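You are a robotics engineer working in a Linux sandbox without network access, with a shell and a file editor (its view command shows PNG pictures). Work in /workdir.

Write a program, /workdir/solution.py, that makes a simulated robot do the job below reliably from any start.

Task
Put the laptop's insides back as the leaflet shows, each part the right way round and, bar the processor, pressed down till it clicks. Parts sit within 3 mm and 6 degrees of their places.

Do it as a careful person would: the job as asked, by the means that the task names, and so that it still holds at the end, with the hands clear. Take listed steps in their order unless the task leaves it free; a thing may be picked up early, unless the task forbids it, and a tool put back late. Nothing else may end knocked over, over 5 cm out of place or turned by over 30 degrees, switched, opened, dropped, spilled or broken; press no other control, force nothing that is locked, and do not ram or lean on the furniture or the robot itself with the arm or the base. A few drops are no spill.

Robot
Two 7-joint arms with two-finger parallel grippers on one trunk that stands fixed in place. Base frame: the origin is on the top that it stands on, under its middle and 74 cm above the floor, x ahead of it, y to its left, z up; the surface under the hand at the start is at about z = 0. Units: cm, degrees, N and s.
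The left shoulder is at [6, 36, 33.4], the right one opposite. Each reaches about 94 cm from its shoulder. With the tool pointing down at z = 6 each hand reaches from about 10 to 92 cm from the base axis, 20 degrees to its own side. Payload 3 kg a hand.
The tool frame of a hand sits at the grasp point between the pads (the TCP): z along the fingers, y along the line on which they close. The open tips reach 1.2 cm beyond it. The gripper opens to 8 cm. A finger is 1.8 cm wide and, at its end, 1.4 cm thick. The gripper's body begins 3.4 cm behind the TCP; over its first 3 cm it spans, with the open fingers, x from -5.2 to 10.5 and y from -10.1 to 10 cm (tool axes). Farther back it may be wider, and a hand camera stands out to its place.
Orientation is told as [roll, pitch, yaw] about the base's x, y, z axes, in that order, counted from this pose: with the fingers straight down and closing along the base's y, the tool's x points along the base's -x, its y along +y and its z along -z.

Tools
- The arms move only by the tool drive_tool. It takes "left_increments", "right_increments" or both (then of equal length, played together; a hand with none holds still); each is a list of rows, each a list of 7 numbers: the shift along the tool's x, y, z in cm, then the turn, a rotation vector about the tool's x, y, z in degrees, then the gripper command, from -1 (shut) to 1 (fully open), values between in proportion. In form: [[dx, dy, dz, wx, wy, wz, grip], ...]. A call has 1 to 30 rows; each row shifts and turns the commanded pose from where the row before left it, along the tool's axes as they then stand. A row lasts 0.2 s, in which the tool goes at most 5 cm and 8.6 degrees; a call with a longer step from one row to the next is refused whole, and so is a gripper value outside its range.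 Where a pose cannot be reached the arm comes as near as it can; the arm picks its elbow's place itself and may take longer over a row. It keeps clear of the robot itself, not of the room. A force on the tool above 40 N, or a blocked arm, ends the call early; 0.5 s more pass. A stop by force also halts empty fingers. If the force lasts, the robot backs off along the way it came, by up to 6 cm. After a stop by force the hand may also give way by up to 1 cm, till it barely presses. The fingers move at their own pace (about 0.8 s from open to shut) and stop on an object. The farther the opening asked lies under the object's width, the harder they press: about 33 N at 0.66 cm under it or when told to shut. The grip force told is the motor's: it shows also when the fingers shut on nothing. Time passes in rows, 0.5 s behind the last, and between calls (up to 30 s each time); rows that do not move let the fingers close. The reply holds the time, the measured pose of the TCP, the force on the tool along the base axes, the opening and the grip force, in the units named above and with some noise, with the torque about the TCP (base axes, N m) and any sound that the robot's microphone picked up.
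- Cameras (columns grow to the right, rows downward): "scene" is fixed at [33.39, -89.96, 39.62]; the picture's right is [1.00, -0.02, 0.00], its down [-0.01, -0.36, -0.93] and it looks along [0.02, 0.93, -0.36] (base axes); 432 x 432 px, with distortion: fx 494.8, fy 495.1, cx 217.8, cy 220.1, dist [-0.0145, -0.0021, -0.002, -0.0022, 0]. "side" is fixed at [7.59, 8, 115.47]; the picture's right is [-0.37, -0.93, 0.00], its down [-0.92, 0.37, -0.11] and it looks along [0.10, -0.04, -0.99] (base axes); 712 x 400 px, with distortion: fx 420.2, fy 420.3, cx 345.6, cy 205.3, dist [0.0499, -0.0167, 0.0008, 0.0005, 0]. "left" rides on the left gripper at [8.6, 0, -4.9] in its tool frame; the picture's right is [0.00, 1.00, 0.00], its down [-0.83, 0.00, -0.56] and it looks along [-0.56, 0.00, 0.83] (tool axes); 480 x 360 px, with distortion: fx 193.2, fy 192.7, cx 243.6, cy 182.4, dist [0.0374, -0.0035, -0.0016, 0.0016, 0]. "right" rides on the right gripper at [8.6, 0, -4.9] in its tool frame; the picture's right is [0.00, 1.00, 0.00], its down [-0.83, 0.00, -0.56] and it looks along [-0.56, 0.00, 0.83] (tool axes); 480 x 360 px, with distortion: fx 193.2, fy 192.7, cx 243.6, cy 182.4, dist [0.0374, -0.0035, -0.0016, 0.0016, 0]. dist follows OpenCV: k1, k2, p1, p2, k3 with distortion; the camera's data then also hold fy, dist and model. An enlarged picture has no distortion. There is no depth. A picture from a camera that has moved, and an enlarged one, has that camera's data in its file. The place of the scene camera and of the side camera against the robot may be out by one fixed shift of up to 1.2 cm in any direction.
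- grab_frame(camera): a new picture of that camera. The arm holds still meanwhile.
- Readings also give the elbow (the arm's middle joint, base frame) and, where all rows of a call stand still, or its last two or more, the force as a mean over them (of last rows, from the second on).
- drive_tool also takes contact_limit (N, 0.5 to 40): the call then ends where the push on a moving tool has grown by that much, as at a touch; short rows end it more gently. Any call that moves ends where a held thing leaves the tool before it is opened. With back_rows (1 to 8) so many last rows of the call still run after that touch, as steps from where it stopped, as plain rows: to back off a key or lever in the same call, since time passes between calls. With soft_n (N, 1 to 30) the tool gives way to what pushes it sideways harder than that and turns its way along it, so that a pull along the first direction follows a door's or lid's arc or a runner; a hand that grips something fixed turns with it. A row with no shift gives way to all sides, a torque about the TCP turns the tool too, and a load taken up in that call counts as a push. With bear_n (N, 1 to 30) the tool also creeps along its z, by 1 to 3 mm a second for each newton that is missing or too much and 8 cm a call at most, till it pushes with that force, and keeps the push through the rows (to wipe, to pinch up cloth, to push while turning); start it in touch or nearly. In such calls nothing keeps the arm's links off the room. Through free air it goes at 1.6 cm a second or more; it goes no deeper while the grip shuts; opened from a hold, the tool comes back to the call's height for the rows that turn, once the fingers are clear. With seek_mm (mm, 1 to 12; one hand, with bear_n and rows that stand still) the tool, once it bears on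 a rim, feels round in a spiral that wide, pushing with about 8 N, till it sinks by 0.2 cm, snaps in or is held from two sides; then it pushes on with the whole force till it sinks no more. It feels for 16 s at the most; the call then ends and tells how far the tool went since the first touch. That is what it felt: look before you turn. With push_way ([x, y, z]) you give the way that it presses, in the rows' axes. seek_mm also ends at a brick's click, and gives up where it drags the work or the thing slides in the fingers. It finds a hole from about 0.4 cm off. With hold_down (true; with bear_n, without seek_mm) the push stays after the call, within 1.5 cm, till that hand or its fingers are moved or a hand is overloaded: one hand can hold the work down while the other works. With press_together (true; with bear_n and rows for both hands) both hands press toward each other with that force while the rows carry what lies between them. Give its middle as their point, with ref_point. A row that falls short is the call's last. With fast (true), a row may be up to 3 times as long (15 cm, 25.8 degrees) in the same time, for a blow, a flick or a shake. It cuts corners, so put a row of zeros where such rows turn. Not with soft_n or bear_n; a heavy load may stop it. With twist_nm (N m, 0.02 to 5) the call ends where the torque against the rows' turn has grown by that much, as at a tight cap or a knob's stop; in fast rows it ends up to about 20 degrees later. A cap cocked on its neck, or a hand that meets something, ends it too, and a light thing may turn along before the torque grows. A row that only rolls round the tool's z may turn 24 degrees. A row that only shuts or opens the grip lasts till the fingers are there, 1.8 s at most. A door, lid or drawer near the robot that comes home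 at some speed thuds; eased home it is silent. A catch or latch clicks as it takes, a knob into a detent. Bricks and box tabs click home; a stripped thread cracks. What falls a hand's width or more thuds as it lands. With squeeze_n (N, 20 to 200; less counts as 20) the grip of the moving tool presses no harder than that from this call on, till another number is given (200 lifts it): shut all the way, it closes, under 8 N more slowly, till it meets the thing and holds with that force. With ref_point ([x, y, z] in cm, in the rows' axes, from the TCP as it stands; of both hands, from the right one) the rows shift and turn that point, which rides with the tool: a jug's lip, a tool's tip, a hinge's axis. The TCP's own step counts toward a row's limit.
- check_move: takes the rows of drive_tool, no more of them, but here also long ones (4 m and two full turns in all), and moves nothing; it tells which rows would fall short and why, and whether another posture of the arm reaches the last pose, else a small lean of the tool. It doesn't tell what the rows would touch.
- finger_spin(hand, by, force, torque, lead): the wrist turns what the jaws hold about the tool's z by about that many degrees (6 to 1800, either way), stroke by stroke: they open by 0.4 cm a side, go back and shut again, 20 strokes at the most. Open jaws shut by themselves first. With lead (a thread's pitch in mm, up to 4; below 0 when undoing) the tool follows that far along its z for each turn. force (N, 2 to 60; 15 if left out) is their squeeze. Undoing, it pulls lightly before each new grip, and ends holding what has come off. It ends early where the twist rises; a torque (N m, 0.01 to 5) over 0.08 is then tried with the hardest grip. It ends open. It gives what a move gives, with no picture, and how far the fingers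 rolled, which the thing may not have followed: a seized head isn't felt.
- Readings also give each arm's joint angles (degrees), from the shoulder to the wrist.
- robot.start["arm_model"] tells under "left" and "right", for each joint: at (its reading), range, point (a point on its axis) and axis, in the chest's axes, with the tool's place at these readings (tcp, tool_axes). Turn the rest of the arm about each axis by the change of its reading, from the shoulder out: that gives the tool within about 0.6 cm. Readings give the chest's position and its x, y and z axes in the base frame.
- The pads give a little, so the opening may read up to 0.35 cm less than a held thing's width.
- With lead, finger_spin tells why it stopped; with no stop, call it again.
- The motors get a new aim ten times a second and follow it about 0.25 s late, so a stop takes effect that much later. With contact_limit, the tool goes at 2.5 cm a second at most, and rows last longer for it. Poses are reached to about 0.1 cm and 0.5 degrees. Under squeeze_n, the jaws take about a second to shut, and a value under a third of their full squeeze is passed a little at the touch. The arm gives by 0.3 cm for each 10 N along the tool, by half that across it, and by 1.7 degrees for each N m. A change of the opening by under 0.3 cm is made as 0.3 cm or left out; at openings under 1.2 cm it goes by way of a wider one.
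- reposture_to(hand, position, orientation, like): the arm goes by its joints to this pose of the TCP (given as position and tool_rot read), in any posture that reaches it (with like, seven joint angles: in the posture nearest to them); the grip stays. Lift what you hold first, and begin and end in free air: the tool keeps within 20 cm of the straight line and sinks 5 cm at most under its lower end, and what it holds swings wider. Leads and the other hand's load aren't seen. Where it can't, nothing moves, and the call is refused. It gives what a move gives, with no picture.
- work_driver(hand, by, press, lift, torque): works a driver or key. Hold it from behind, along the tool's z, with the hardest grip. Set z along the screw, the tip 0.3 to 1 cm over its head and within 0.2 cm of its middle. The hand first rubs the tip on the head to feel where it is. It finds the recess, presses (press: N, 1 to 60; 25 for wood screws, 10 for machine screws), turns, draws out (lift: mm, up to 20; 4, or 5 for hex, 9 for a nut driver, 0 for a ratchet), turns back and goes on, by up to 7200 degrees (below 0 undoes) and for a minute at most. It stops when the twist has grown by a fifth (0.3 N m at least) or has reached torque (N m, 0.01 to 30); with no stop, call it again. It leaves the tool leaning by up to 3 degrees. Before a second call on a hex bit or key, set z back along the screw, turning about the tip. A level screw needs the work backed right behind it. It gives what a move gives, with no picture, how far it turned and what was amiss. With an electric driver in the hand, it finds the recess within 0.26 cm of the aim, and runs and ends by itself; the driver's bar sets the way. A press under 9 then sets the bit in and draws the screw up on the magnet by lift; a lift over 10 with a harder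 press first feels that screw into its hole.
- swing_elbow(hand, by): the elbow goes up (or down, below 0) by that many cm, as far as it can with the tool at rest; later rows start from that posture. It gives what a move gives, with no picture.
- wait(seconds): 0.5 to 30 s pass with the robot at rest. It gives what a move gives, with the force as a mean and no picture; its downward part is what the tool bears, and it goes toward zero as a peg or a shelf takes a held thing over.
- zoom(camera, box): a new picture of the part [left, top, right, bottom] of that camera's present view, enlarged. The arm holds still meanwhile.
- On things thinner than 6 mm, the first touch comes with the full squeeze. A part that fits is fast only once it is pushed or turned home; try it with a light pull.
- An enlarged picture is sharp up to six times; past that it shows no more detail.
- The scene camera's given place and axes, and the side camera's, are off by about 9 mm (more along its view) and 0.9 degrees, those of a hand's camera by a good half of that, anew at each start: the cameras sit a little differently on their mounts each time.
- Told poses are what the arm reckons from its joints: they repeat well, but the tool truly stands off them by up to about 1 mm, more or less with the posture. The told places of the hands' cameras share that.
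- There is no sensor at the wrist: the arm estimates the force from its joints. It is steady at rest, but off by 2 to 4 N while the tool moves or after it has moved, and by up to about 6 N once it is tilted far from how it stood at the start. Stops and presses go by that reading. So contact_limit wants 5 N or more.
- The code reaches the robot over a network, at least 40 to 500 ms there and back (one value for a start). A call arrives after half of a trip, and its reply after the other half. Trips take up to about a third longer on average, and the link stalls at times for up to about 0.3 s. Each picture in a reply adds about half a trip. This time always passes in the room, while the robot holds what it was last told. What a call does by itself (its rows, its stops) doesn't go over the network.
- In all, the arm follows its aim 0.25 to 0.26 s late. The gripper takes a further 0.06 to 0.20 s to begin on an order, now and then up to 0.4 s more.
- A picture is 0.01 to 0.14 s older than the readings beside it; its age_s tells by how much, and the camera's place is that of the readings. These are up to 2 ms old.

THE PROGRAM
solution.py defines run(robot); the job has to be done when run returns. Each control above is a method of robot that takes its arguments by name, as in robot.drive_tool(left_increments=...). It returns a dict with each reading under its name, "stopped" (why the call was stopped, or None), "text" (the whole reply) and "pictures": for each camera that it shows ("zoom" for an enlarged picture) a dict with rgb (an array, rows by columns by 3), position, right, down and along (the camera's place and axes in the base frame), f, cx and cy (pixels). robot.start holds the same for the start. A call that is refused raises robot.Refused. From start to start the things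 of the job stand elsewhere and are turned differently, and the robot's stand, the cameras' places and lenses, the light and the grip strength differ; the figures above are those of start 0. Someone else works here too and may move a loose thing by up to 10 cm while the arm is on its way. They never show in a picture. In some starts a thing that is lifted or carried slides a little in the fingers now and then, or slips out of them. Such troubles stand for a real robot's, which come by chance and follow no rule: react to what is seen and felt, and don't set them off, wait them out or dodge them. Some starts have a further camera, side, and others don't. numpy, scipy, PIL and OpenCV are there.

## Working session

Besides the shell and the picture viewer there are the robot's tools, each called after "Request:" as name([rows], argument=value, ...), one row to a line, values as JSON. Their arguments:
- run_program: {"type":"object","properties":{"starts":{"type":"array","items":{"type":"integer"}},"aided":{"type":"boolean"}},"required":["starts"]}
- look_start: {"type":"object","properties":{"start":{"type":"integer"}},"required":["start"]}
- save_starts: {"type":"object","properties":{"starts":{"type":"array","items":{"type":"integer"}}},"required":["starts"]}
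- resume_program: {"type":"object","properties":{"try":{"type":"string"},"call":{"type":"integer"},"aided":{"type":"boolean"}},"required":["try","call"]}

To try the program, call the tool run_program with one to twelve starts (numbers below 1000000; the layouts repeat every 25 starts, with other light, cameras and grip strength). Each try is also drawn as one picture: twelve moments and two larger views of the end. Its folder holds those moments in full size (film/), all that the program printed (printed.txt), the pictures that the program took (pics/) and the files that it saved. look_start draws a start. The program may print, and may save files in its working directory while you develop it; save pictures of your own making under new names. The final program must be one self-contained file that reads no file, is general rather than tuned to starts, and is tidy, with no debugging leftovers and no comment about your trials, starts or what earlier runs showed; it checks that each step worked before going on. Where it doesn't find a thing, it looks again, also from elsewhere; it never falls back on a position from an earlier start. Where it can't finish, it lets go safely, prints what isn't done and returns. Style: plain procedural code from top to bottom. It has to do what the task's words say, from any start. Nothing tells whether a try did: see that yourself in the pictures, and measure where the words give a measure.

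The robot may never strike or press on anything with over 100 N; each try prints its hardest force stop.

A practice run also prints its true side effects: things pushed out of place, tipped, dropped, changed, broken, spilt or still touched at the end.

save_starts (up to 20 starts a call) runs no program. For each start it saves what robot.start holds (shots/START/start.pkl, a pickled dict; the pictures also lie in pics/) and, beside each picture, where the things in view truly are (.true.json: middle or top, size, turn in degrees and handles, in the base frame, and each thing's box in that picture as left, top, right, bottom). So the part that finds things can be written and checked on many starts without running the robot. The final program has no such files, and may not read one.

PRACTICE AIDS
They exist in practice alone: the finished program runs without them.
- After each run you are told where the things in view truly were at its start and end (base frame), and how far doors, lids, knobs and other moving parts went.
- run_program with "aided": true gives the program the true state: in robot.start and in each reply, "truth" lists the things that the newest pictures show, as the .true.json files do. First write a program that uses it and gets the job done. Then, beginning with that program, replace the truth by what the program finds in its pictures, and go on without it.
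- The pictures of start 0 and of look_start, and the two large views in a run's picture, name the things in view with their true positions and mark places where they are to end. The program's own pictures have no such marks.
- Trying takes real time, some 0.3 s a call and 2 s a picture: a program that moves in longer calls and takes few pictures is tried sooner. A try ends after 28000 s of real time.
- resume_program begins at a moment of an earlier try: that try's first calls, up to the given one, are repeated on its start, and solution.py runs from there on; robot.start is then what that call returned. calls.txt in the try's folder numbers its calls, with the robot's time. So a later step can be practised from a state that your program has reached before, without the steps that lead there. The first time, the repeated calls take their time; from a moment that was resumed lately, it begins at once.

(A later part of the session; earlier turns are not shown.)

```bash
cd /workdir && cat src/e_room.py src/f_find.py src/g_parts.py
```

```text
# ---------------------------------------------------------------- the room, and moving through it

CELL, CORNER, MAP_SIZE = 0.1, np.array([-20.0, -100.0]), (1150, 1950)
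ROOM = Record(fixed=np.zeros(MAP_SIZE, np.float32), tall=[], frame=None, case={}, parts=[])


def stamp(heights, body, pose):
    """Raises the height map to the top of the body."""
    planes = body.planes @ inverse(pose)
    for index, (corners, _) in enumerate(body.solids):
        cells = (apply(pose, corners)[:, :2] - CORNER) / CELL
        (x0, y0), (x1, y1) = np.clip([cells.min(0), cells.max(0) + 2], 0, MAP_SIZE).astype(int)
        x, y = CORNER[0] + CELL * np.arange(x0, x1)[:, None], CORNER[1] + CELL * np.arange(y0, y1)
        top, bottom = np.inf, -np.inf
        for a, b, c, d in planes[body.owner == index]:
            level = -(a * x + b * y + d - 0.03 * np.hypot(a, b)) / (c if abs(c) > 1e-6 else 1e-6)
            top, bottom = (np.minimum(top, level), bottom) if c > -1e-6 else (top, np.maximum(bottom, level))
        heights[x0:x1, y0:y1] = np.maximum(heights[x0:x1, y0:y1], np.where(top > bottom, top, 0))


def height_maps(without=None):
    """The heights of all that is known: as they are, and widened by margins."""
    heights = ROOM.fixed.copy()
    for part in ROOM.parts:
        if part.pose is not None and part is not without:
            stamp(heights, part.kind.body, part.pose)
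    return Record(plain=heights, **{name: cv2.dilate(heights, np.ones((cells, cells)))
                                    for name, cells in (("sharp", 3), ("roomy", 7), ("wide", 21))})


def height_at(heights, points):
    cells = np.clip((points[..., :2] - CORNER) / CELL + 0.5, 0, np.array(MAP_SIZE) - 1).astype(int)
    return heights[cells[..., 0], cells[..., 1]]


def room_below(heights, pose, points):
    points = apply(pose, points)
    return float(np.min(points[:, 2] - height_at(heights, points)))


def skin(solids, spacing):
    """Points all over the outside of the solids."""
    found = []
    for corners, _ in solids:
        for a, b, c in corners[ConvexHull(corners).simplices]:
            count = int(np.linalg.norm([a - b, b - c, c - a], axis=1).max() / spacing) + 2
            u, v = np.mgrid[:count + 1, :count + 1].reshape(2, -1, 1) / count
            found.append((a + u * (b - a) + v * (c - a))[(u + v)[:, 0] < 1.001])
    found = np.concatenate(found)
    return found[np.unique(np.round(found / spacing * 1.2), axis=0, return_index=True)[1]]


FINGER = [joined(box(-0.75, 0.75, 0, 1.4, 1.2, TIP, None), box(-0.9, 0.9, 0, 1.4, -1.0, 1.1, None)),
          joined(box(-0.9, 0.9, 0.8, 1.4, -1.1, -1.0, None), box(-1.05, 1.05, 1.0, 2.7, -3.4, -2.8, None))]
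PALM = [joined(box(-1.4, 1.4, -9.8, 9.8, -3.5, -3.4, None), box(-3.1, 3.1, -10.3, 10.3, -12.5, -9, None)),
        box(-5.6, -3, -1.8, 1.8, -11.5, -6, None),
        joined(*[box(x, x + 0.1, -1.5, 1.5, z, z + 0.1, None) for x, z in ((10.5, -5.8), (12.5, -9), (7.6, -7.2), (3, -13))]),
        disc(0, 0, 6.5, -26, -12, None)]
FINGER_POINTS = np.r_[skin(FINGER, 0.25), FINGER[0][0]]
PALM_POINTS = skin(PALM, 1.5)


def finger_points(opening):
    one = FINGER_POINTS + [0, opening / 2, 0]
    return np.r_[one, one * [1, -1, 1]]


def hand_shape(opening):
    fingers = [((corners + [0, opening / 2, 0]) * [1, side, 1], None) for corners, _ in FINGER for side in (-1, 1)]
    return shape(fingers + PALM[:1])


def outer_points(hand):
    """Points on the hand and on what it holds, in the tool frame."""
    points = np.r_[PALM_POINTS, finger_points(ROBOT.opening[hand])[::12]]
    load = ROBOT.held[hand]
    return points if load is None else np.r_[points, apply(load.part.in_hand, load.part.kind.points)]


def heading_of(pose):
    """The tool's turn about the upright, and its lean apart from that turn."""
    lean = pose @ DOWN
    yaw = np.degrees(np.arctan2(lean[1, 0] - lean[0, 1], lean[0, 0] + lean[1, 1]))
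    return yaw, rotation_of(turn(z=-yaw) @ lean)


def way_across(hand, start, goal, roll, height, band):
    """Poses from above start to above goal that keep off the shoulder and within the wrist's range."""
    ends = np.array([start[:3, 3], goal[:3, 3]])
    (yaw, lean), (last_yaw, last_lean) = heading_of(start), heading_of(goal)
    spin = bearing(hand, ends[1]) - bearing(hand, ends[0]) + SIDE[hand] * (roll - ROBOT.now[hand + "_joint angles"][6])
    spin += (last_yaw - yaw - spin + 180) % 360 - 180
    radii = np.linalg.norm((ends - shoulder(hand))[:, :2], axis=1)
    count = int(max(1, np.ceil(np.linalg.norm(ends[1] - ends[0]) / 4), np.ceil(abs(spin) / 7.5)))
    poses = []
    for share in np.linspace(0, 1, count + 1):
        outward = (ends[0] + share * (ends[1] - ends[0]) - shoulder(hand)) * [1, 1, 0]
        least = min(radii[0] + share * (radii[1] - radii[0]), 34)
        x, y, _ = shoulder(hand) + unit(outward) * max(np.linalg.norm(outward), least)
        place = shift(np.clip(x, *band), y, max(height, ends[0, 2] + share * (ends[1, 2] - ends[0, 2])))
        poses.append(place @ turn(z=yaw + share * spin) @ turn(*(lean + share * (last_lean - lean))) @ DOWN)
    lifted = raised(start, poses[0][2, 3] - start[2, 3]), raised(goal, poses[-1][2, 3] - goal[2, 3])
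    return [*between(lifted[0], poses[0]), *poses, *between(lifted[1], poses[-1])[::-1]]


def between(start, end):
    count = int(np.ceil(gap(end, start)[0] / 4 - 0.01))
    return [nudged(start, difference(end, start) * index / count) for index in range(count)]


def raised(pose, by):
    return shift(z=by) @ pose


def arrived(hand, goal):
    distance, angle = gap(tool_pose(hand), goal)
    return distance < 0.7 and angle < 3


def clear_ways(hand, goal, roll, maps):
    """Ways to the goal that keep clear of all that is known: the lowest one in each band of x."""
    start, points = tool_pose(hand), outer_points(hand)
    for lowest, band in [(3, (-9, 90)), (3, (22, 52)), (3, (30, 45)), (17, (36, 38))]:
        for height in range(lowest, lowest + 22, 2):
            way = way_across(hand, start, goal, roll, height, band)
            if all(room_below(maps.wide, pose, points) > 1.8 for pose in way):
                yield way
                break


def stretch(hand, maps):
    """Takes the hand into free air and the arm into its easiest posture."""
    free = pointing((40, 28 * SIDE[hand], 32), 0)
    joints = posture(hand, free).joints
    call("swing_elbow", hand=hand, by=25)
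    way = next(clear_ways(hand, free, joints[6], maps), None)
    if way is None or drive(hand, *way, free) or gap(tool_pose(hand), free)[0] > 12:
        raise Trouble(f"the {hand} hand cannot get into free air")
    try:
        call("reposture_to", hand=hand, position=free[:3, 3].tolist(), orientation=[0, 0, 0], like=joints.tolist())
    except ROBOT.api.Refused:
        raise Trouble(f"the {hand} arm cannot take up its posture")


def travel(hand, goal, maps=None, onward=()):
    """Goes up, across and down to the goal, if the arm can go on from there to the onward poses."""
    maps, stance = maps or height_maps(), posture(hand, goal)
    if stance is None:
        raise Trouble(f"the {hand} hand cannot reach {goal[:3, 3].round()}")
    for stretched in (False, True):
        way = next((way for way in clear_ways(hand, goal, stance.joints[6], maps) if in_reach(hand, [*way, goal, *onward])), None)
        if way or stretched:
            break
        stretch(hand, maps)
    if way is None:
        raise Trouble(f"the {hand} hand has no way to {goal[:3, 3].round()}")
    rise = difference(goal, way[-1])[2]
    stopped = drive(hand, *way, *[raised(goal, height) for height in (1.5, 0) if height <= abs(rise)])
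    if not stopped and not arrived(hand, goal):
        stopped = drive(hand, goal, pace=2)
    if stopped or not arrived(hand, goal):
        raise Trouble(f"the {hand} hand did not get to {goal[:3, 3].round()}: {stopped or 'it fell short'}")


def park(hand):
    rest = pointing((36, 62 * SIDE[hand], 36), 40 * SIDE[hand])
    if gap(tool_pose(hand), rest)[0] > 3:
        travel(hand, rest)


def use(hand):
    """Takes the other hand out of the way and unwinds this arm."""
    ROBOT.busy = hand
    park(HANDS[hand == "right"])
    if is_twisted(hand):
        stretch(hand, height_maps())


def aimed_at(target, distance, yaw, pitch):
    """The tool pose whose camera sees the target from that distance, clear of the fingers."""
    pose = pointing((0, 0, 0), yaw, pitch)
    sight = apply(pose, [-np.sin(np.radians(28)), 0, np.cos(np.radians(28))])
    return shift(*(target - distance * sight - apply(pose, CAMERA[:3, 3]))) @ pose


def within_reach(hand, pose, maps, clearance=2.0):
    return room_below(maps.wide, pose, outer_points(hand)) > clearance and posture(hand, pose)


def line_is_free(maps, eye, target):
    points = target + np.linspace(0.2, 1, 30)[:, None] * (eye - target)
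    return bool(np.all(points[:, 2] > height_at(maps.plain, points)))


def vantage(hand, target, distance, maps, sidesteps=(0,), leaning=28, turned=0):
    """Tool poses, side by side, from which to look at the target; None if there are none."""
    choices = sorted((abs(pitch - leaning) / 12 + abs(yaw - turned) / 50, yaw, pitch)
                     for yaw in range(-150, 181, 30) for pitch in (28, 16, 40, 4, 52, -8, 64, -20))
    for _, yaw, pitch in choices:
        middle = aimed_at(target, distance, bearing(hand, target) + yaw, pitch)
        poses = [middle @ shift(y=sidestep) for sidestep in sidesteps]
        stances = [line_is_free(maps, (pose @ CAMERA)[:3, 3], target) and within_reach(hand, pose, maps) for pose in poses]
        if all(stance and stance.strain < 1.5 for stance in stances):
            return poses
    return None


def picture_of(hand, target, width):
    view = look(hand, target, width)
    view.hiding = [(hand_shape(ROBOT.now[hand + "_grip_width"]), tool_pose(hand)), *ROOM.tall]
    return view


def hand_for(place):
    """The hand in use, unless the place lies well on the other hand's side."""
    return ROBOT.busy if SIDE[ROBOT.busy] * place[1] > -8 else HANDS[ROBOT.busy == "right"]


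def views_of(target, distance, width, sidesteps=(0,), **preferences):
    """Pictures of a place from about that distance; none if no hand gets there."""
    maps, nearer = height_maps(), hand_for(target)
    for hand in (nearer, HANDS[nearer == "right"]):
        ROBOT.opening[hand] = 8
        for extra in (0, 5, 12):
            poses = vantage(hand, target, distance + extra, maps, np.multiply(sidesteps, distance + extra), **preferences)
            if not poses:
                continue
            try:
                use(hand)
                views = []
                for pose in poses:
                    travel(hand, pose, maps)
                    views.append(picture_of(hand, target, width))
                return views
            except Trouble:
                continue
    return []
# ---------------------------------------------------------------- searching pictures for shapes

LEVEL, MARGIN = 1.0, 60


def from_above(view, cell):
    """The part of the table that the view shows, laid flat."""
    if cell not in view.flattened:
        x, y = np.mgrid[-2:70:cell, -78:66:cell]
        points = np.stack([x, y, np.full_like(x, LEVEL)], -1)
        rows, columns = np.nonzero(in_picture(view, project(view, points)))
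        points = points[rows.min():rows.max() + 1, columns.min():columns.max() + 1]
        pixel = np.linalg.norm(points.mean((0, 1)) - camera_of(view)[:3, 3]) / view.f
        coarse = points[::3, ::3]
        seen = unhidden(view, coarse.reshape(-1, 3)).reshape(coarse.shape[:2])
        seen = seen.repeat(3, 0).repeat(3, 1)[:points.shape[0], :points.shape[1]]
        view.flattened[cell] = Record(rgb=colours_at(view, project(view, points), 0.4 * cell / pixel), seen=seen, cell=cell,
                                      origin=points[0, 0], layers={})
    return view.flattened[cell]


def layer(flat, key):
    """How well each spot shows a colour, or an edge in one of eight directions."""
    if key not in flat.layers:
        if isinstance(key, tuple):
            response = cv2.dilate(np.float32(likeness(flat.rgb, np.float32(key))), np.ones((2, 2)))
        else:
            level = np.log(flat.rgb + 25)
            slope = np.sum((cv2.Sobel(level, -1, 0, 1) + 1j * cv2.Sobel(level, -1, 1, 0)) ** 2, axis=-1) / 16
            slope /= np.abs(slope) + 0.1 ** 2
            response = np.maximum(np.real(slope * np.exp(-1j * key * np.pi / 4)), 0) ** 3 / (np.abs(slope) ** 2 + 1e-6)
            response = cv2.dilate(np.float32(response), np.ones((3, 3)))
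            response = response - 0.5 * cv2.blur(response, (11, 11))
        flat.layers[key] = np.pad(np.float32(np.where(flat.seen, response, 0.25)), MARGIN, constant_values=0.25)
    return flat.layers[key]


def pattern_of(body, rest, cell):
    """Edge points and colour spots of the body, as it looks from above when it lies in the rest pose."""
    eye = apply(inverse(rest), [0, 0, 200.0])
    edges = outline(body, eye, cell, cell / 2)
    chosen = np.searchsorted(np.cumsum(edges.weight), np.linspace(0, edges.weight.sum(), 50)[1:-1])
    along = edges.along[chosen] @ rest[:3, :3].T
    rays = RANDOM.uniform(body.low, body.high, (800, 3)) - eye
    depth, faces = cast(body, eye, rays)
    colours = np.nan_to_num(np.where(faces[:, None] >= 0, body.colours[faces], 0))
    spots = apply(rest, eye + rays * np.minimum(depth, 2)[:, None])
    patches = [(tuple(colour), spots[np.all(colours == colour, axis=1)]) for colour in np.unique(colours, axis=0) if colour.any()]
    patches = [(colour, found[:int(np.sqrt(len(found)) * 0.8)]) for colour, found in patches if len(found) > 12]
    points = apply(rest, edges.points[chosen])
    return Record(points=points, normals=np.arctan2(along[:, 1], along[:, 0]) + np.pi / 2, patches=patches, rest=rest,
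                  radius=np.linalg.norm(points[:, :2], axis=1).max(), height=points[:, 2].mean(), cell=cell)


def likely_poses(view, pattern, period, count):
    """The best places and turns for the pattern in the view, with their scores."""
    flat = from_above(view, pattern.cell)
    rows, columns = flat.seen.shape
    sight = flat.origin + flat.cell * np.r_[np.argwhere(flat.seen | ~flat.seen.any()).mean(0), 0] - camera_of(view)[:3, 3]

    def mean_response(keys, points):
        cells = np.round((points - np.outer(points[:, 2] - pattern.height, sight / sight[2])) / flat.cell).astype(int) + MARGIN
        total = np.zeros((rows, columns), np.float32)
        for key, (i, j, _) in zip(keys, cells.tolist()):
            total += layer(flat, key)[i:i + rows, j:j + columns]
        return np.maximum(total, 0) / len(cells)

    best, best_yaw = np.zeros((rows, columns), np.float32), np.zeros((rows, columns))
    for yaw in np.linspace(0, period, int(period / min(15, np.degrees(2.4 * flat.cell / pattern.radius))) + 1, endpoint=False):
        directions = np.round((pattern.normals + np.radians(yaw)) * 8 / np.pi).astype(int) % 8
        score = mean_response(directions.tolist(), apply(turn(z=yaw), pattern.points))
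        for colour, spots in pattern.patches:
            score *= mean_response([colour] * len(spots), apply(turn(z=yaw), spots)) ** (2 / len(pattern.patches))
        best_yaw[score > best] = yaw
        best = np.maximum(best, score)
    peaks = np.argwhere(flat.seen & (best == cv2.dilate(best, np.ones((9, 9)))))
    peaks = peaks[np.argsort(-best[tuple(peaks.T)])[:count]]
    return [(float(best[i, j]), shift(*(flat.origin + [flat.cell * i, flat.cell * j, -pattern.height]))
             @ turn(z=best_yaw[i, j]) @ pattern.rest) for i, j in peaks]


def settled(kind, pose, view):
    """The pose slid along the line of sight till the part rests on what is known to be below it."""
    sight = pose[:3, 3] - camera_of(view)[:3, 3]
    for _ in range(2):
        points = apply(pose, kind.points)
        ground = np.minimum(height_at(ROOM.fixed, points), 1.7)
        pose = shift(*sight / sight[2] * (np.percentile(ground, 70) - points[:, 2].min())) @ pose
    return pose


def sighting_doubt(kind, pose, view):
    """Covariance of a pose that is known from one view alone."""
    sight = unit(pose[:3, 3] - camera_of(view)[:3, 3])
    lean = min(40 / kind.size, 10)
    doubt = doubt_about(pose, shift(*apply(pose, kind.middle)), np.array([0.2, 0.2, 0.1, lean, lean, 5]))
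    doubt[:3, :3] += 0.35 ** 2 * np.outer(sight, sight)
    return doubt


def sightings(kind, views, rests, taken, together=False):
    """Poses in which the views may show a part of this kind. Taken marks the places of things that are known already."""
    def novelty(pose):
        place = apply(pose, kind.middle)
        refuted = sum(np.linalg.norm((place - other)[:2]) < 1.5 for other in kind.refuted)
        return (0.5 if height_at(taken, place) else 1.0) * 0.6 ** refuted

    proposals = []
    for rest in rests:
        pattern = pattern_of(kind.body, rest @ shift(*-kind.middle), 0.2 if kind.size < 7 else 0.35)
        period = kind.period if tilt_of(rest) < 1 else 360
        poses = [(score, settled(kind, pose, view), view) for view in views for score, pose in likely_poses(view, pattern, period, 6)]
        poses.sort(key=lambda proposal: -proposal[0] * novelty(proposal[1]))
        proposals += poses[:(3 if together else 10 if len(rests) == 1 else 5) * len(kind.seats)]
    found = []
    for _, pose, view in proposals:
        doubt, used = sighting_doubt(kind, pose, view), views if together else [view]
        pose = fit(kind.body, pose, used, doubt, (0.7, 0.4, 0.25, 0.15) if together else (0.7, 0.4, 0.25))
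        found.append(Record(pose=pose, place=apply(pose, kind.middle), doubt=doubt, score=evidence(kind.body, pose, used) * novelty(pose)))
    return found


def distinct(kind, found):
    """The surest of the sightings in each place, leaving out the parts of this kind that are known."""
    kept, places = [], [middle_of(part) for part in ROOM.parts if part.kind is kind and part.pose is not None]
    for sighting in sorted(found, key=lambda sighting: -sighting.score):
        if all(np.linalg.norm((sighting.place - place)[:2]) > 0.4 + kind.size / 5 for place in places):
            kept.append(sighting)
            places.append(sighting.place)
    return kept
# ---------------------------------------------------------------- the parts, in the order of the leaflet

UPRIGHT = [np.eye(4)]
LEANING = [turn(x, y) for x, y in ((26, 0), (-26, 0), (0, 26), (0, -26))]
ON_SIDE = [turn(x, y) for x, y in ((90, 0), (-90, 0), (0, 90), (0, -90))]


def kind_of_part(name, solids, period, handles, rests, base, *seats):
    """Period is the turn after which it looks the same; handles are the solids to grip it by; rests are odd ways to lie."""
    body = shape(solids)
    return Record(name=name, body=body, period=period, handles=handles, rests=rests, base=base,
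                  seats=[shift(*seat) for seat in seats], points=skin(solids, 1.0),
                  size=float(np.max(body.high - body.low)), middle=(body.low + body.high) / 2, refuted=[])


KINDS = [kind_of_part("main board", BOARD, 360, [1], [], "case", (1.47, 4.75, 1.5)),
         kind_of_part("processor", PROCESSOR, 360, [0], LEANING, "board", (-4.84, 1.63, 0.52)),
         kind_of_part("cooling fan", FAN, 360, [0], LEANING, "case", (-12.2, 2.0, 1.28)),
         kind_of_part("heat sink", SINK, 360, [1, 5], LEANING[:2] + ON_SIDE[:2], "board", (-4.84, 1.63, 0.91)),
         kind_of_part("coin cell", COIN, 30, [0], LEANING[:1], "board", (-1.26, -3.57, 0.52)),
         kind_of_part("radio card", RADIO, 360, [0], LEANING, "board", (-6.03, -3.48, 0.52)),
         kind_of_part("memory stick", MEMORY, 360, [0], LEANING[:2], "board", (4.57, 2.93, 0.52), (4.57, -2.67, 0.52)),
         kind_of_part("lid hinge", HINGE, 180, [1, 0], LEANING[::2] + [turn(x=105)], "case", (-12.6, 9.38, 1.28), (13.15, 9.38, 1.28)),
         kind_of_part("port board", PORTS, 360, [0, 1, 2], LEANING, "case", (13.95, 0.8, 1.28)),
         kind_of_part("power jack", JACK, 360, [0], LEANING + ON_SIDE, "case", (14.55, 5.58, 1.28)),
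         kind_of_part("flat battery", BATTERY, 360, [0], [], "case", (4.48, -6.29, 1.28)),
         kind_of_part("hard drive", DRIVE, 360, [0], LEANING[:2], "case", (-8.12, -6.29, 1.28)),
         kind_of_part("speaker", SPEAKER, 180, [0], LEANING[::2] + ON_SIDE[2:3], "case", (-14.29, -6.78, 1.28), (14.26, -6.78, 1.28))]
BASES = {"case": shape(CASE), "board": KINDS[0].body}


def new_part(kind, seat):
    return Record(kind=kind, name=kind.name, seat=seat, pose=None, doubt=None, in_hand=None, seated=False, clicked=False, presses=0, tried=[])


def middle_of(part):
    return apply(part.pose, part.kind.middle)


def base_pose(hand, part):
    """The pose of the case or the board that takes the part, as this hand knows it."""
    return ROOM.case[hand] if part.kind.base == "case" else ROOM.case[hand] @ KINDS[0].seats[0]


def seat_poses(hand, part):
    return [base_pose(hand, part) @ part.seat @ turn(z=yaw) for yaw in range(0, 360, part.kind.period)]


def nearest_seat(hand, part):
    return min(seat_poses(hand, part), key=lambda seat: gap(seat, part.pose)[1])


def doubt_about(pose, frame, sizes):
    """Covariance of a pose that may have shifted along and turned about the frame's axes by those sizes."""
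    axes = frame[:3, :3]
    lever = np.radians(np.cross(axes.T, pose[:3, 3] - frame[:3, 3])).T
    slopes = np.block([[axes, lever], [np.zeros((3, 3)), axes]]) * sizes
    return slopes @ slopes.T


def lies_over(other, body, pose):
    """Whether some of the other part is right above the body."""
    points = apply(inverse(pose) @ raised(other.pose, -0.15), other.kind.points)
    return bool(np.isfinite(cast(body, points, -pose[2, :3])[0]).any())
```

```bash
cd /workdir && cat src/h_grasp.py src/i_handle.py
```

```text
# ---------------------------------------------------------------- choosing a grip

OFFSETS = (0, 0.5, -0.5, 1.2, -1.2, 2.4, -2.4, 4, -4)
PITCHES = (0, 12, -12, 24, -24, 35, 45)


def both_fingers(*openings):
    return np.concatenate([finger_points(opening) for opening in openings])


def grips_on(part):
    """All ways to grip the part as it lies. A grip's frame stands on top of the handle, with y across it."""
    body = part.kind.body
    upright = np.abs(part.pose[2, :3]).argmax()
    up = np.eye(3)[upright] * np.sign(part.pose[2, upright])
    for rank, handle in enumerate(part.kind.handles):
        corners = body.solids[handle][0]
        middle, size = (corners.max(0) + corners.min(0)) / 2, np.ptp(corners, axis=0)
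        for across in np.r_[np.eye(3), -np.eye(3)]:
            width, length = size @ np.abs(across), size @ np.abs(np.cross(across, up))
            if across @ up != 0 or width > 7.2:
                continue
            frame = shift(*(middle + up * size[upright] / 2))
            frame[:3, :3] = np.c_[np.cross(across, up), across, up]
            if part.name == "coin cell":
                frames, stiff = [(turn(z=yaw) @ frame, 0) for yaw in (0, 30, 60)], 4
            else:
                frames, stiff = [(frame @ shift(x=offset), abs(offset) / length ** 0.5) for offset in OFFSETS if abs(offset) < length / 2 - 0.15], 25
            for frame, cost in frames:
                for pitch in PITCHES:
                    yield Record(frame=frame, width=width, height=size[upright], pitch=pitch, cost=0.5 * rank + cost + abs(pitch) / stiff)


def tool_on(grip, depth):
    """The tool's pose in the part's frame when the fingers reach that deep below the top of the handle."""
    tips = shift(-np.clip(grip.pitch / 50, -0.6, 0.6), 0, 0.75 * abs(np.sin(np.radians(grip.pitch))) - depth)
    return grip.frame @ tips @ turn(y=grip.pitch) @ DOWN @ shift(z=-TIP)


def depth_on_part(part, grip):
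    """How deep the fingers can go before they meet the rest of the part."""
    points = apply(tool_on(grip, -3), both_fingers(grip.width + 0.2, grip.width + 0.9))
    points = points[np.argsort(points @ grip.frame[:3, 2])[:len(points) // 3]]
    return min(cast(part.kind.body, points, -grip.frame[:3, 2])[0].min() - 3.17, grip.height + 0.15, 1.1)


def depth_in_room(grip, pose, depth, heights, maps, spread):
    """How deep, up to depth, the fingers can go when the part is at the pose and they open by the spread."""
    fingers = both_fingers(grip.width + 0.1, grip.width + spread)
    for _ in range(4):
        tool = pose @ tool_on(grip, depth)
        room = min(room_below(heights, tool, fingers), room_below(maps.wide, tool, PALM_POINTS) - 0.3)
        if room > 0.02:
            return depth
        depth += room - 0.04
        if depth < -1:
            break
    return -1.0


def strain_at(hand, tool):
    stances = [posture(hand, pose) for pose in (tool, raised(tool, 5))]
    crossing = max(0, -SIDE[hand] * tool[1, 3] - 8) / 12
    return max(stance.strain for stance in stances) + crossing if all(stances) else np.inf


def ways_to_pick(part, maps):
    """The grips that have room for the fingers, with their depth and the fingers' spread."""
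    found = []
    for grip in grips_on(part):
        limit = depth_on_part(part, grip)
        good = min(grip.height - 0.06, 0.5)
        choices = []
        for heights, spread, cost in ((maps.roomy, 0.9, 0.0), (maps.sharp, 0.7, 0.6), (maps.sharp, 0.4, 1.2)):
            depth = depth_in_room(grip, part.pose, limit, heights, maps, spread)
            way_in = [part.pose @ tool_on(grip, depth - lift) for lift in (0.5, 1, 2, 3)]
            if depth > 0.55 * good and all(room_below(heights, tool, both_fingers(grip.width + spread)) > 0 for tool in way_in):
                choices.append((cost + 5 * max(0, 1 - depth / good), depth, spread))
                if depth >= good:
                    break
        if choices:
            cost, grip.depth, grip.spread = min(choices)
            grip.cost, grip.least = grip.cost + cost, min(good, 0.36)
            found.append(grip)
    return found


def tries_of(part, hand, tool):
    """How often this hand has gone for the part in much the same pose."""
    return sum(other == hand and np.all(np.array(gap(tool, pose)) < (3, 15)) for other, pose in part.tried)


def handy_grips(hand, part, grips, count):
    """The grips that suit this hand best."""
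    found = []
    for grip in grips:
        tool = part.pose @ tool_on(grip, grip.depth)
        cost = grip.cost + strain_at(hand, tool) + 2.5 * tries_of(part, hand, tool) + 0.5 * (hand != ROBOT.busy)
        found += [Record(**{**vars(grip), "hand": hand, "cost": cost})] if np.isfinite(cost) else []
    return sorted(found, key=lambda grip: grip.cost)[:count]


def way_to_put(grip, goal, maps, to_seat):
    """The plan to bring a part to the goal by this grip, or None. Where the fingers have no room, it is let down a little."""
    strain = strain_at(grip.hand, goal @ tool_on(grip, grip.depth))
    if strain > 3.5:
        return None
    fingers = both_fingers(grip.width + 0.1, grip.width + 0.5)
    room = room_below(maps.sharp, goal @ tool_on(grip, grip.depth), fingers) - 0.04
    depth = min(grip.depth, max(grip.depth + room, grip.least))
    tool = goal @ tool_on(grip, depth)
    drop = max(0, 0.02 - room_below(maps.sharp, tool, fingers), 0.3 - room_below(maps.wide, tool, PALM_POINTS))
    cramped = room_below(maps.roomy, raised(tool, drop), fingers) < -0.05
    cost = grip.cost + strain + 4 * drop + 0.8 * (drop > 0) + 0.4 * cramped
    return Record(hand=grip.hand, grip=grip, depth=depth, drop=drop, goal=goal, to_seat=to_seat, cost=cost) if drop < 0.5 else None


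def cheapest(plans):
    return min(filter(None, plans), key=lambda plan: plan.cost, default=None)


def plan_to_seat(part, grips, maps):
    """The best plan that brings the part straight to its seat, or None."""
    if tilt_of(part.pose) > 45:
        return None
    return cheapest(way_to_put(grip, seat, maps, True) for hand in HANDS
                    for grip in handy_grips(hand, part, grips, 30) for seat in seat_poses(hand, part))


def open_ground(part, rest, hand, maps):
    """Poses on open ground that is well within this hand's reach, the best for each turn."""
    x, y = np.mgrid[14:53:2.0, -40:41:2.0]
    spots = np.c_[x.ravel(), y.ravel() + ROOM.frame[1, 3], np.zeros(x.size)]
    remote = np.abs(np.linalg.norm((spots - shoulder(hand))[:, :2], axis=1) - 45) / 10
    remote += np.maximum(0, 22 - spots[:, 0]) / 5 + np.maximum(0, spots[:, 0] - 46) / 5 + np.maximum(0, -SIDE[hand] * spots[:, 1]) / 10
    poses = []
    for yaw in range(0, 360, 45):
        pose = turn(z=yaw) @ rest @ shift(*-part.kind.middle)
        points = apply(pose, part.kind.points)
        ground = height_at(maps.wide, spots[:, None] + points).max(1)
        around = np.max([height_at(maps.wide, spots[:, None] + points + (dx, dy, 0)).max(1)
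                         for dx in (-1.5, 1.5) for dy in (-1.5, 1.5)], axis=0)
        cost = np.where(ground < 0.25, remote + 1.5 * np.minimum(around - ground, 2), np.inf)
        poses += [shift(*spots[index, :2], ground[index]) @ pose for index in np.argsort(cost)[:2] if np.isfinite(cost[index])]
    return poses


def lean_needed(grip, rest):
    """By how much the part has to lean, about the line of the grip, for the hand to set it down in the rest pose."""
    x, y, z = (rest @ tool_on(grip, grip.depth))[2, :3]
    pitch = np.degrees(np.arctan2(x, -z))
    return np.clip(pitch, -24, 45) - pitch if abs(y) < 0.1 else np.inf


def plan_aside(part, grips, maps):
    """The best plan that sets the part down on open ground, if it can be the right way up, or None."""
    for rest in [np.eye(4), max(UPRIGHT + ON_SIDE, key=lambda rest: rest[2, :3] @ part.pose[2, :3])]:
        plans = []
        for hand in HANDS:
            spots = open_ground(part, rest, hand, maps)
            for grip in handy_grips(hand, part, [grip for grip in grips if abs(lean_needed(grip, rest)) < 43], 8):
                lean = lean_needed(grip, rest)
                grip.cost += abs(lean) / 15
                for spot in spots:
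                    goal = spot @ shift(*part.kind.middle) @ turn(*lean * tool_on(grip, 0)[:3, 1]) @ shift(*-part.kind.middle)
                    goal = raised(goal, apply(spot, part.kind.middle)[2] - apply(goal, part.kind.body.corners)[:, 2].min())
                    plans.append(way_to_put(grip, goal, maps, False))
        if any(plans) or tilt_of(part.pose) < 45:
            break
    return cheapest(plans)


def on_tip_edge(pitch):
    """The tool's pose when the lowest edge of its fingertips is at the origin."""
    return turn(y=pitch) @ DOWN @ shift(0.75 * np.sign(pitch), 0, -TIP)


def room_for_tips(tool, maps):
    return min(room_below(maps.sharp, tool, finger_points(0)), room_below(maps.wide, tool, PALM_POINTS))


def ways_to_touch(part, maps):
    """Poses in which the shut fingertips rest on top of the part, the handiest first."""
    corners = apply(part.pose, part.kind.body.solids[part.kind.handles[0]][0])
    middle = np.r_[corners.mean(0)[:2], corners[:, 2].max()]
    spots = [middle] + [middle + 0.55 * (corner - middle) * [1, 1, 0] for corner in corners[::2] if part.kind.size > 5]
    choices = []
    for spot in spots:
        for yaw in range(0, 360, 20):
            for pitch in (8, 20, -20, 33, 45):
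                tool = shift(*spot) @ turn(z=yaw) @ on_tip_edge(pitch)
                cost = abs(pitch) / 40 + np.linalg.norm(spot - middle) / 3
                if room_for_tips(tool, maps) > 0.1:
                    choices += [Record(hand=hand, tool=tool, cost=cost + strain_at(hand, tool) + 2.5 * tries_of(part, hand, tool))
                                for hand in HANDS]
    return sorted((choice for choice in choices if choice.cost < 9), key=lambda choice: choice.cost)


def plan_to_slide(part, maps):
    """The best plan that slides the part under the fingertips to where it can be gripped, or None."""
    touches = ways_to_touch(part, maps)[:12]
    least = min(0, room_below(maps.plain, part.pose, part.kind.points)) - 0.08
    for distance in (5, 9, 14):
        plans = []
        for angle in range(0, 360, 30):
            path = [shift(*apply(turn(z=angle), [length, 0, 0])) for length in range(1, distance + 1)]
            if any(room_below(maps.plain, step @ part.pose, part.kind.points) < least for step in path):
                continue
            touch = next((touch for touch in touches if all(
                room_for_tips(step @ touch.tool, maps) > 0.1 and posture(touch.hand, step @ touch.tool) for step in path[::-2])), None)
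            moved = Record(**{**vars(part), "pose": path[-2] @ part.pose})
            then = touch and plan_aside(moved, ways_to_pick(moved, maps), maps)
            if then:
                plans.append(Record(hand=touch.hand, tool=touch.tool, step=path[-1], cost=touch.cost + then.cost))
        if plans:
            return cheapest(plans)
    return None
# ---------------------------------------------------------------- picking, placing and pressing

def close_in(hand, goal, way, distances):
    """Nears the goal from that way in stages, each of which makes up for the lag of the last."""
    for distance in distances:
        stage = shift(*way * distance) @ goal
        stopped = drive(hand, stage, pace=0.6, contact_limit=9)
        if stopped or not arrived(hand, stage):
            raise Trouble(f"the {hand} hand did not get to {goal[:3, 3].round()}: {stopped or 'it fell short'}")


def lift(hand, height):
    return drive(hand, raised(tool_pose(hand), 1), raised(tool_pose(hand), height), pace=1.2)


def bear_down(hand, force, **options):
    rows = [[0, 0, 0, 0, 0, 0, ROBOT.opening[hand] / 4 - 1]] * 6
    call("drive_tool", **{hand + "_increments": rows}, bear_n=force, push_way=(-tool_pose(hand)[2, :3]).tolist(), **options)


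def holds(hand, width):
    opening = ROBOT.now[hand + "_grip_width"]
    return -0.4 < opening - width < 0.5 and opening > ROBOT.opening[hand] + 0.12


def check_hold(hand, part, grip):
    """Measures how the part sits between the fingers, in which it may have slid down or swung."""
    tool, body = tool_pose(hand), part.kind.body
    guess = tool @ part.in_hand
    view = picture_of(hand, apply(guess, part.kind.middle), 1.3 * part.kind.size + 2.5)
    still = doubt_about(guess, tool @ shift(z=1), np.array([0.06, 0.05, 0.06, 0.7, 2, 0.7]))
    slid = doubt_about(guess, tool @ shift(z=1), np.array([0.15, 0.05, 0.15, 0.7, 10, 0.7])) + np.diag([0, 0, 0.2, 0, 0, 0])
    fits = []
    for doubt, reaches, cost in ((still, (0.3, 0.2, 0.12, 0.08), 0), (slid, (1.0, 0.6, 0.4, 0.25, 0.12, 0.08), 0.1)):
        pose = fit(body, guess, [view], doubt, reaches)
        fits.append(Record(pose=pose, cost=cost - edge_score(body, pose, [view])))
    best = cheapest(fits)
    if not holds(hand, grip.width) or best.cost > -0.18:
        raise Trouble(f"the {part.name} is not in the fingers as it should be")
    part.in_hand = inverse(tool) @ best.pose


def go_above(part, plan):
    use(plan.hand)
    ROBOT.opening[plan.hand] = plan.grip.width + plan.grip.spread
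    travel(plan.hand, part.pose @ tool_on(plan.grip, plan.depth - 3.5), onward=[part.pose @ tool_on(plan.grip, plan.depth)])


def pick_up(part, plan):
    """Takes the part, starting from just above it."""
    hand, grip, body = plan.hand, plan.grip, part.kind.body
    view = picture_of(hand, middle_of(part), 1.3 * part.kind.size + 3)
    pose = fit(body, part.pose, [view], [0.1, 0.1, 0.03, 0.3, 0.3, 1], (0.3, 0.15, 0.1))
    if edge_score(body, pose, [view]) < 0.3:
        raise Trouble(f"the {part.name} is no longer where it was")
    part.pose, way = pose, pose[:3, :3] @ grip.frame[:3, 2]
    goal = pose @ tool_on(grip, plan.depth)
    close_in(hand, goal, way, plan.depth + np.array([1.2, 0.4]))
    shallow = min(plan.depth, grip.height) < 0.4
    drive(hand, shift(*way * (-0.2 if shallow else 0)) @ goal, pace=0.12, contact_limit=5)
    if (tool_pose(hand) - goal)[:3, 3] @ way > max(0.15, plan.depth / 2):
        raise Trouble(f"the fingers met something on their way round the {part.name}")
    set_fingers(hand, grip.width - 0.38 if shallow else 0)
    if not holds(hand, grip.width):
        raise Trouble(f"the {part.name} was not gripped as planned")
    part.in_hand = inverse(tool_pose(hand)) @ pose
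    part.in_hand[1, 3] = inverse(tool_on(grip, plan.depth))[1, 3]
    part.pose, part.clicked, ROBOT.held[hand] = None, False, Record(part=part, plan=plan, origin=pose)
    stopped = lift(hand, 3.5)
    if stopped:
        raise Trouble(f"the {part.name} did not come up: {stopped}")
    check_hold(hand, part, grip)


def seat_as_seen(hand, part, seat):
    """The seat's pose, measured afresh past the held part."""
    view = picture_of(hand, seat[:3, 3], part.kind.size + 9)
    view.hiding.append((part.kind.body, tool_pose(hand) @ part.in_hand))
    view.hiding += [(other.kind.body, other.pose) for other in ROOM.parts
                    if other.seated and other.kind.body is not BASES[part.kind.base]]
    base = base_pose(hand, part)
    doubt = doubt_about(base, seat, np.array([0.1, 0.1, 0.04, 0.1, 0.1, 0.3]))
    return fit(BASES[part.kind.base], base, [view], doubt, (0.3, 0.15, 0.1)) @ inverse(base) @ seat


def release(hand):
    """Opens the fingers a little and lifts them off."""
    part = ROBOT.held[hand].part
    part.pose, ROBOT.held[hand] = tool_pose(hand) @ part.in_hand, None
    part.doubt = doubt_about(part.pose, shift(*middle_of(part)), np.array([0.15, 0.15, 0.25, 5, 5, 3]))
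    set_fingers(hand, ROBOT.now[hand + "_grip_width"] + 0.7)
    lift(hand, 4)


def put_down(part, plan):
    hand, pose = plan.hand, plan.goal
    travel(hand, raised(pose @ inverse(part.in_hand), 3.2), onward=[pose @ inverse(part.in_hand)])
    check_hold(hand, part, plan.grip)
    if plan.to_seat:
        pose = seat_as_seen(hand, part, pose)
    goal = pose @ inverse(part.in_hand)
    entry = 0.25 - room_below(height_maps().roomy, pose, part.kind.points)
    close_in(hand, goal, UP, max(entry, plan.drop + 0.25) + np.array([1.0, 0.45, 0]))
    clicks = ROBOT.clicks
    drive(hand, raised(goal, plan.drop - 0.05), pace=0.1, contact_limit=5)
    if plan.to_seat and plan.drop < 0.15 and part.name != "processor" and difference(tool_pose(hand), goal)[2] > 0.3:
        bear_down(hand, 7, seek_mm=2)
    release(hand)
    part.pose, part.clicked = raised(pose, 0.15 * plan.to_seat), ROBOT.clicks > clicks


def let_go(hand):
    """Puts what the hand still holds back where it came from, or else down where it is."""
    load = ROBOT.held[hand]
    if load and ROBOT.now[hand + "_grip_width"] > 0.5:
        try:
            goal = load.origin @ inverse(load.part.in_hand)
            if gap(tool_pose(hand), goal)[0] > 2:
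                travel(hand, raised(goal, 3))
                drive(hand, raised(goal, 1), pace=0.6, contact_limit=7)
        except Trouble:
            pass
        drive(hand, raised(tool_pose(hand), 1 - tool_pose(hand)[2, 3]), pace=0.3, contact_limit=5)
    if load:
        release(hand)
        load.part.pose = raised(load.part.pose, min(0, LEVEL - middle_of(load.part)[2] + 0.5))
    elif tool_pose(hand)[2, 3] < 6:
        if ROBOT.now[hand + "_grip_width"] > ROBOT.opening[hand] + 0.5:
            set_fingers(hand, ROBOT.now[hand + "_grip_width"] + 0.5)
        lift(hand, 4)


def way_to_press(part):
    """The hand and the pose in which its shut fingertips rest on the middle of the part."""
    maps, body = height_maps(part), part.kind.body
    x, y = body.solids[1][0].mean(0)[:2] if part.name == "main board" else (0, 0)
    spots = [(x + dx, y + dy, 5) for dx in (-0.4, 0.4, 0) for dy in (-0.6, 0.6, 0)]
    top = part.pose @ shift(x, y, 5 - cast(body, np.array(spots), -UP)[0].min())
    choices = []
    for hand in HANDS:
        for yaw in range(0, 360, 90):
            for pitch in (0, 12, -12, 24):
                tool = top @ turn(z=yaw) @ on_tip_edge(pitch)
                cost = strain_at(hand, tool) + abs(pitch) / 20 + 12 * max(0, 0.2 - room_for_tips(tool, maps)) + 0.7 * (hand != ROBOT.busy)
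                choices.append(Record(hand=hand, tool=tool, cost=cost + gap(tool, tool_pose(hand))[1] / 300 + 2.5 * tries_of(part, hand, tool)))
    return cheapest(choices)


def touch(hand, tool, onward=()):
    """Sets the shut fingertips down at the tool pose."""
    use(hand)
    ROBOT.opening[hand] = 0
    travel(hand, raised(tool, 2.5), onward=[tool, *onward])
    close_in(hand, tool, UP, [0.8])
    drive(hand, raised(tool, -0.4), pace=0.15, contact_limit=5)


def press_home(part):
    """Presses the part down till it clicks."""
    plan, clicks = way_to_press(part), ROBOT.clicks
    part.tried.append((plan.hand, plan.tool))
    touch(plan.hand, plan.tool)
    for force in (12, 20, 30):
        if ROBOT.clicks == clicks:
            bear_down(plan.hand, force, soft_n=3)
    lift(plan.hand, 4)
    part.clicked |= ROBOT.clicks > clicks


def slide(part):
    """Slides the part under the fingertips to where it can be gripped. Tells whether there was a way."""
    plan = plan_to_slide(part, height_maps(part))
    if plan:
        part.tried.append((plan.hand, plan.tool))
        touch(plan.hand, plan.tool, [plan.step @ plan.tool])
        tool = tool_pose(plan.hand)
        drive(plan.hand, plan.step @ tool, pace=0.4, bear_n=6, push_way=(-tool[2, :3]).tolist())
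        lift(plan.hand, 4)
        part.pose = plan.step @ part.pose
    return plan is not None
```

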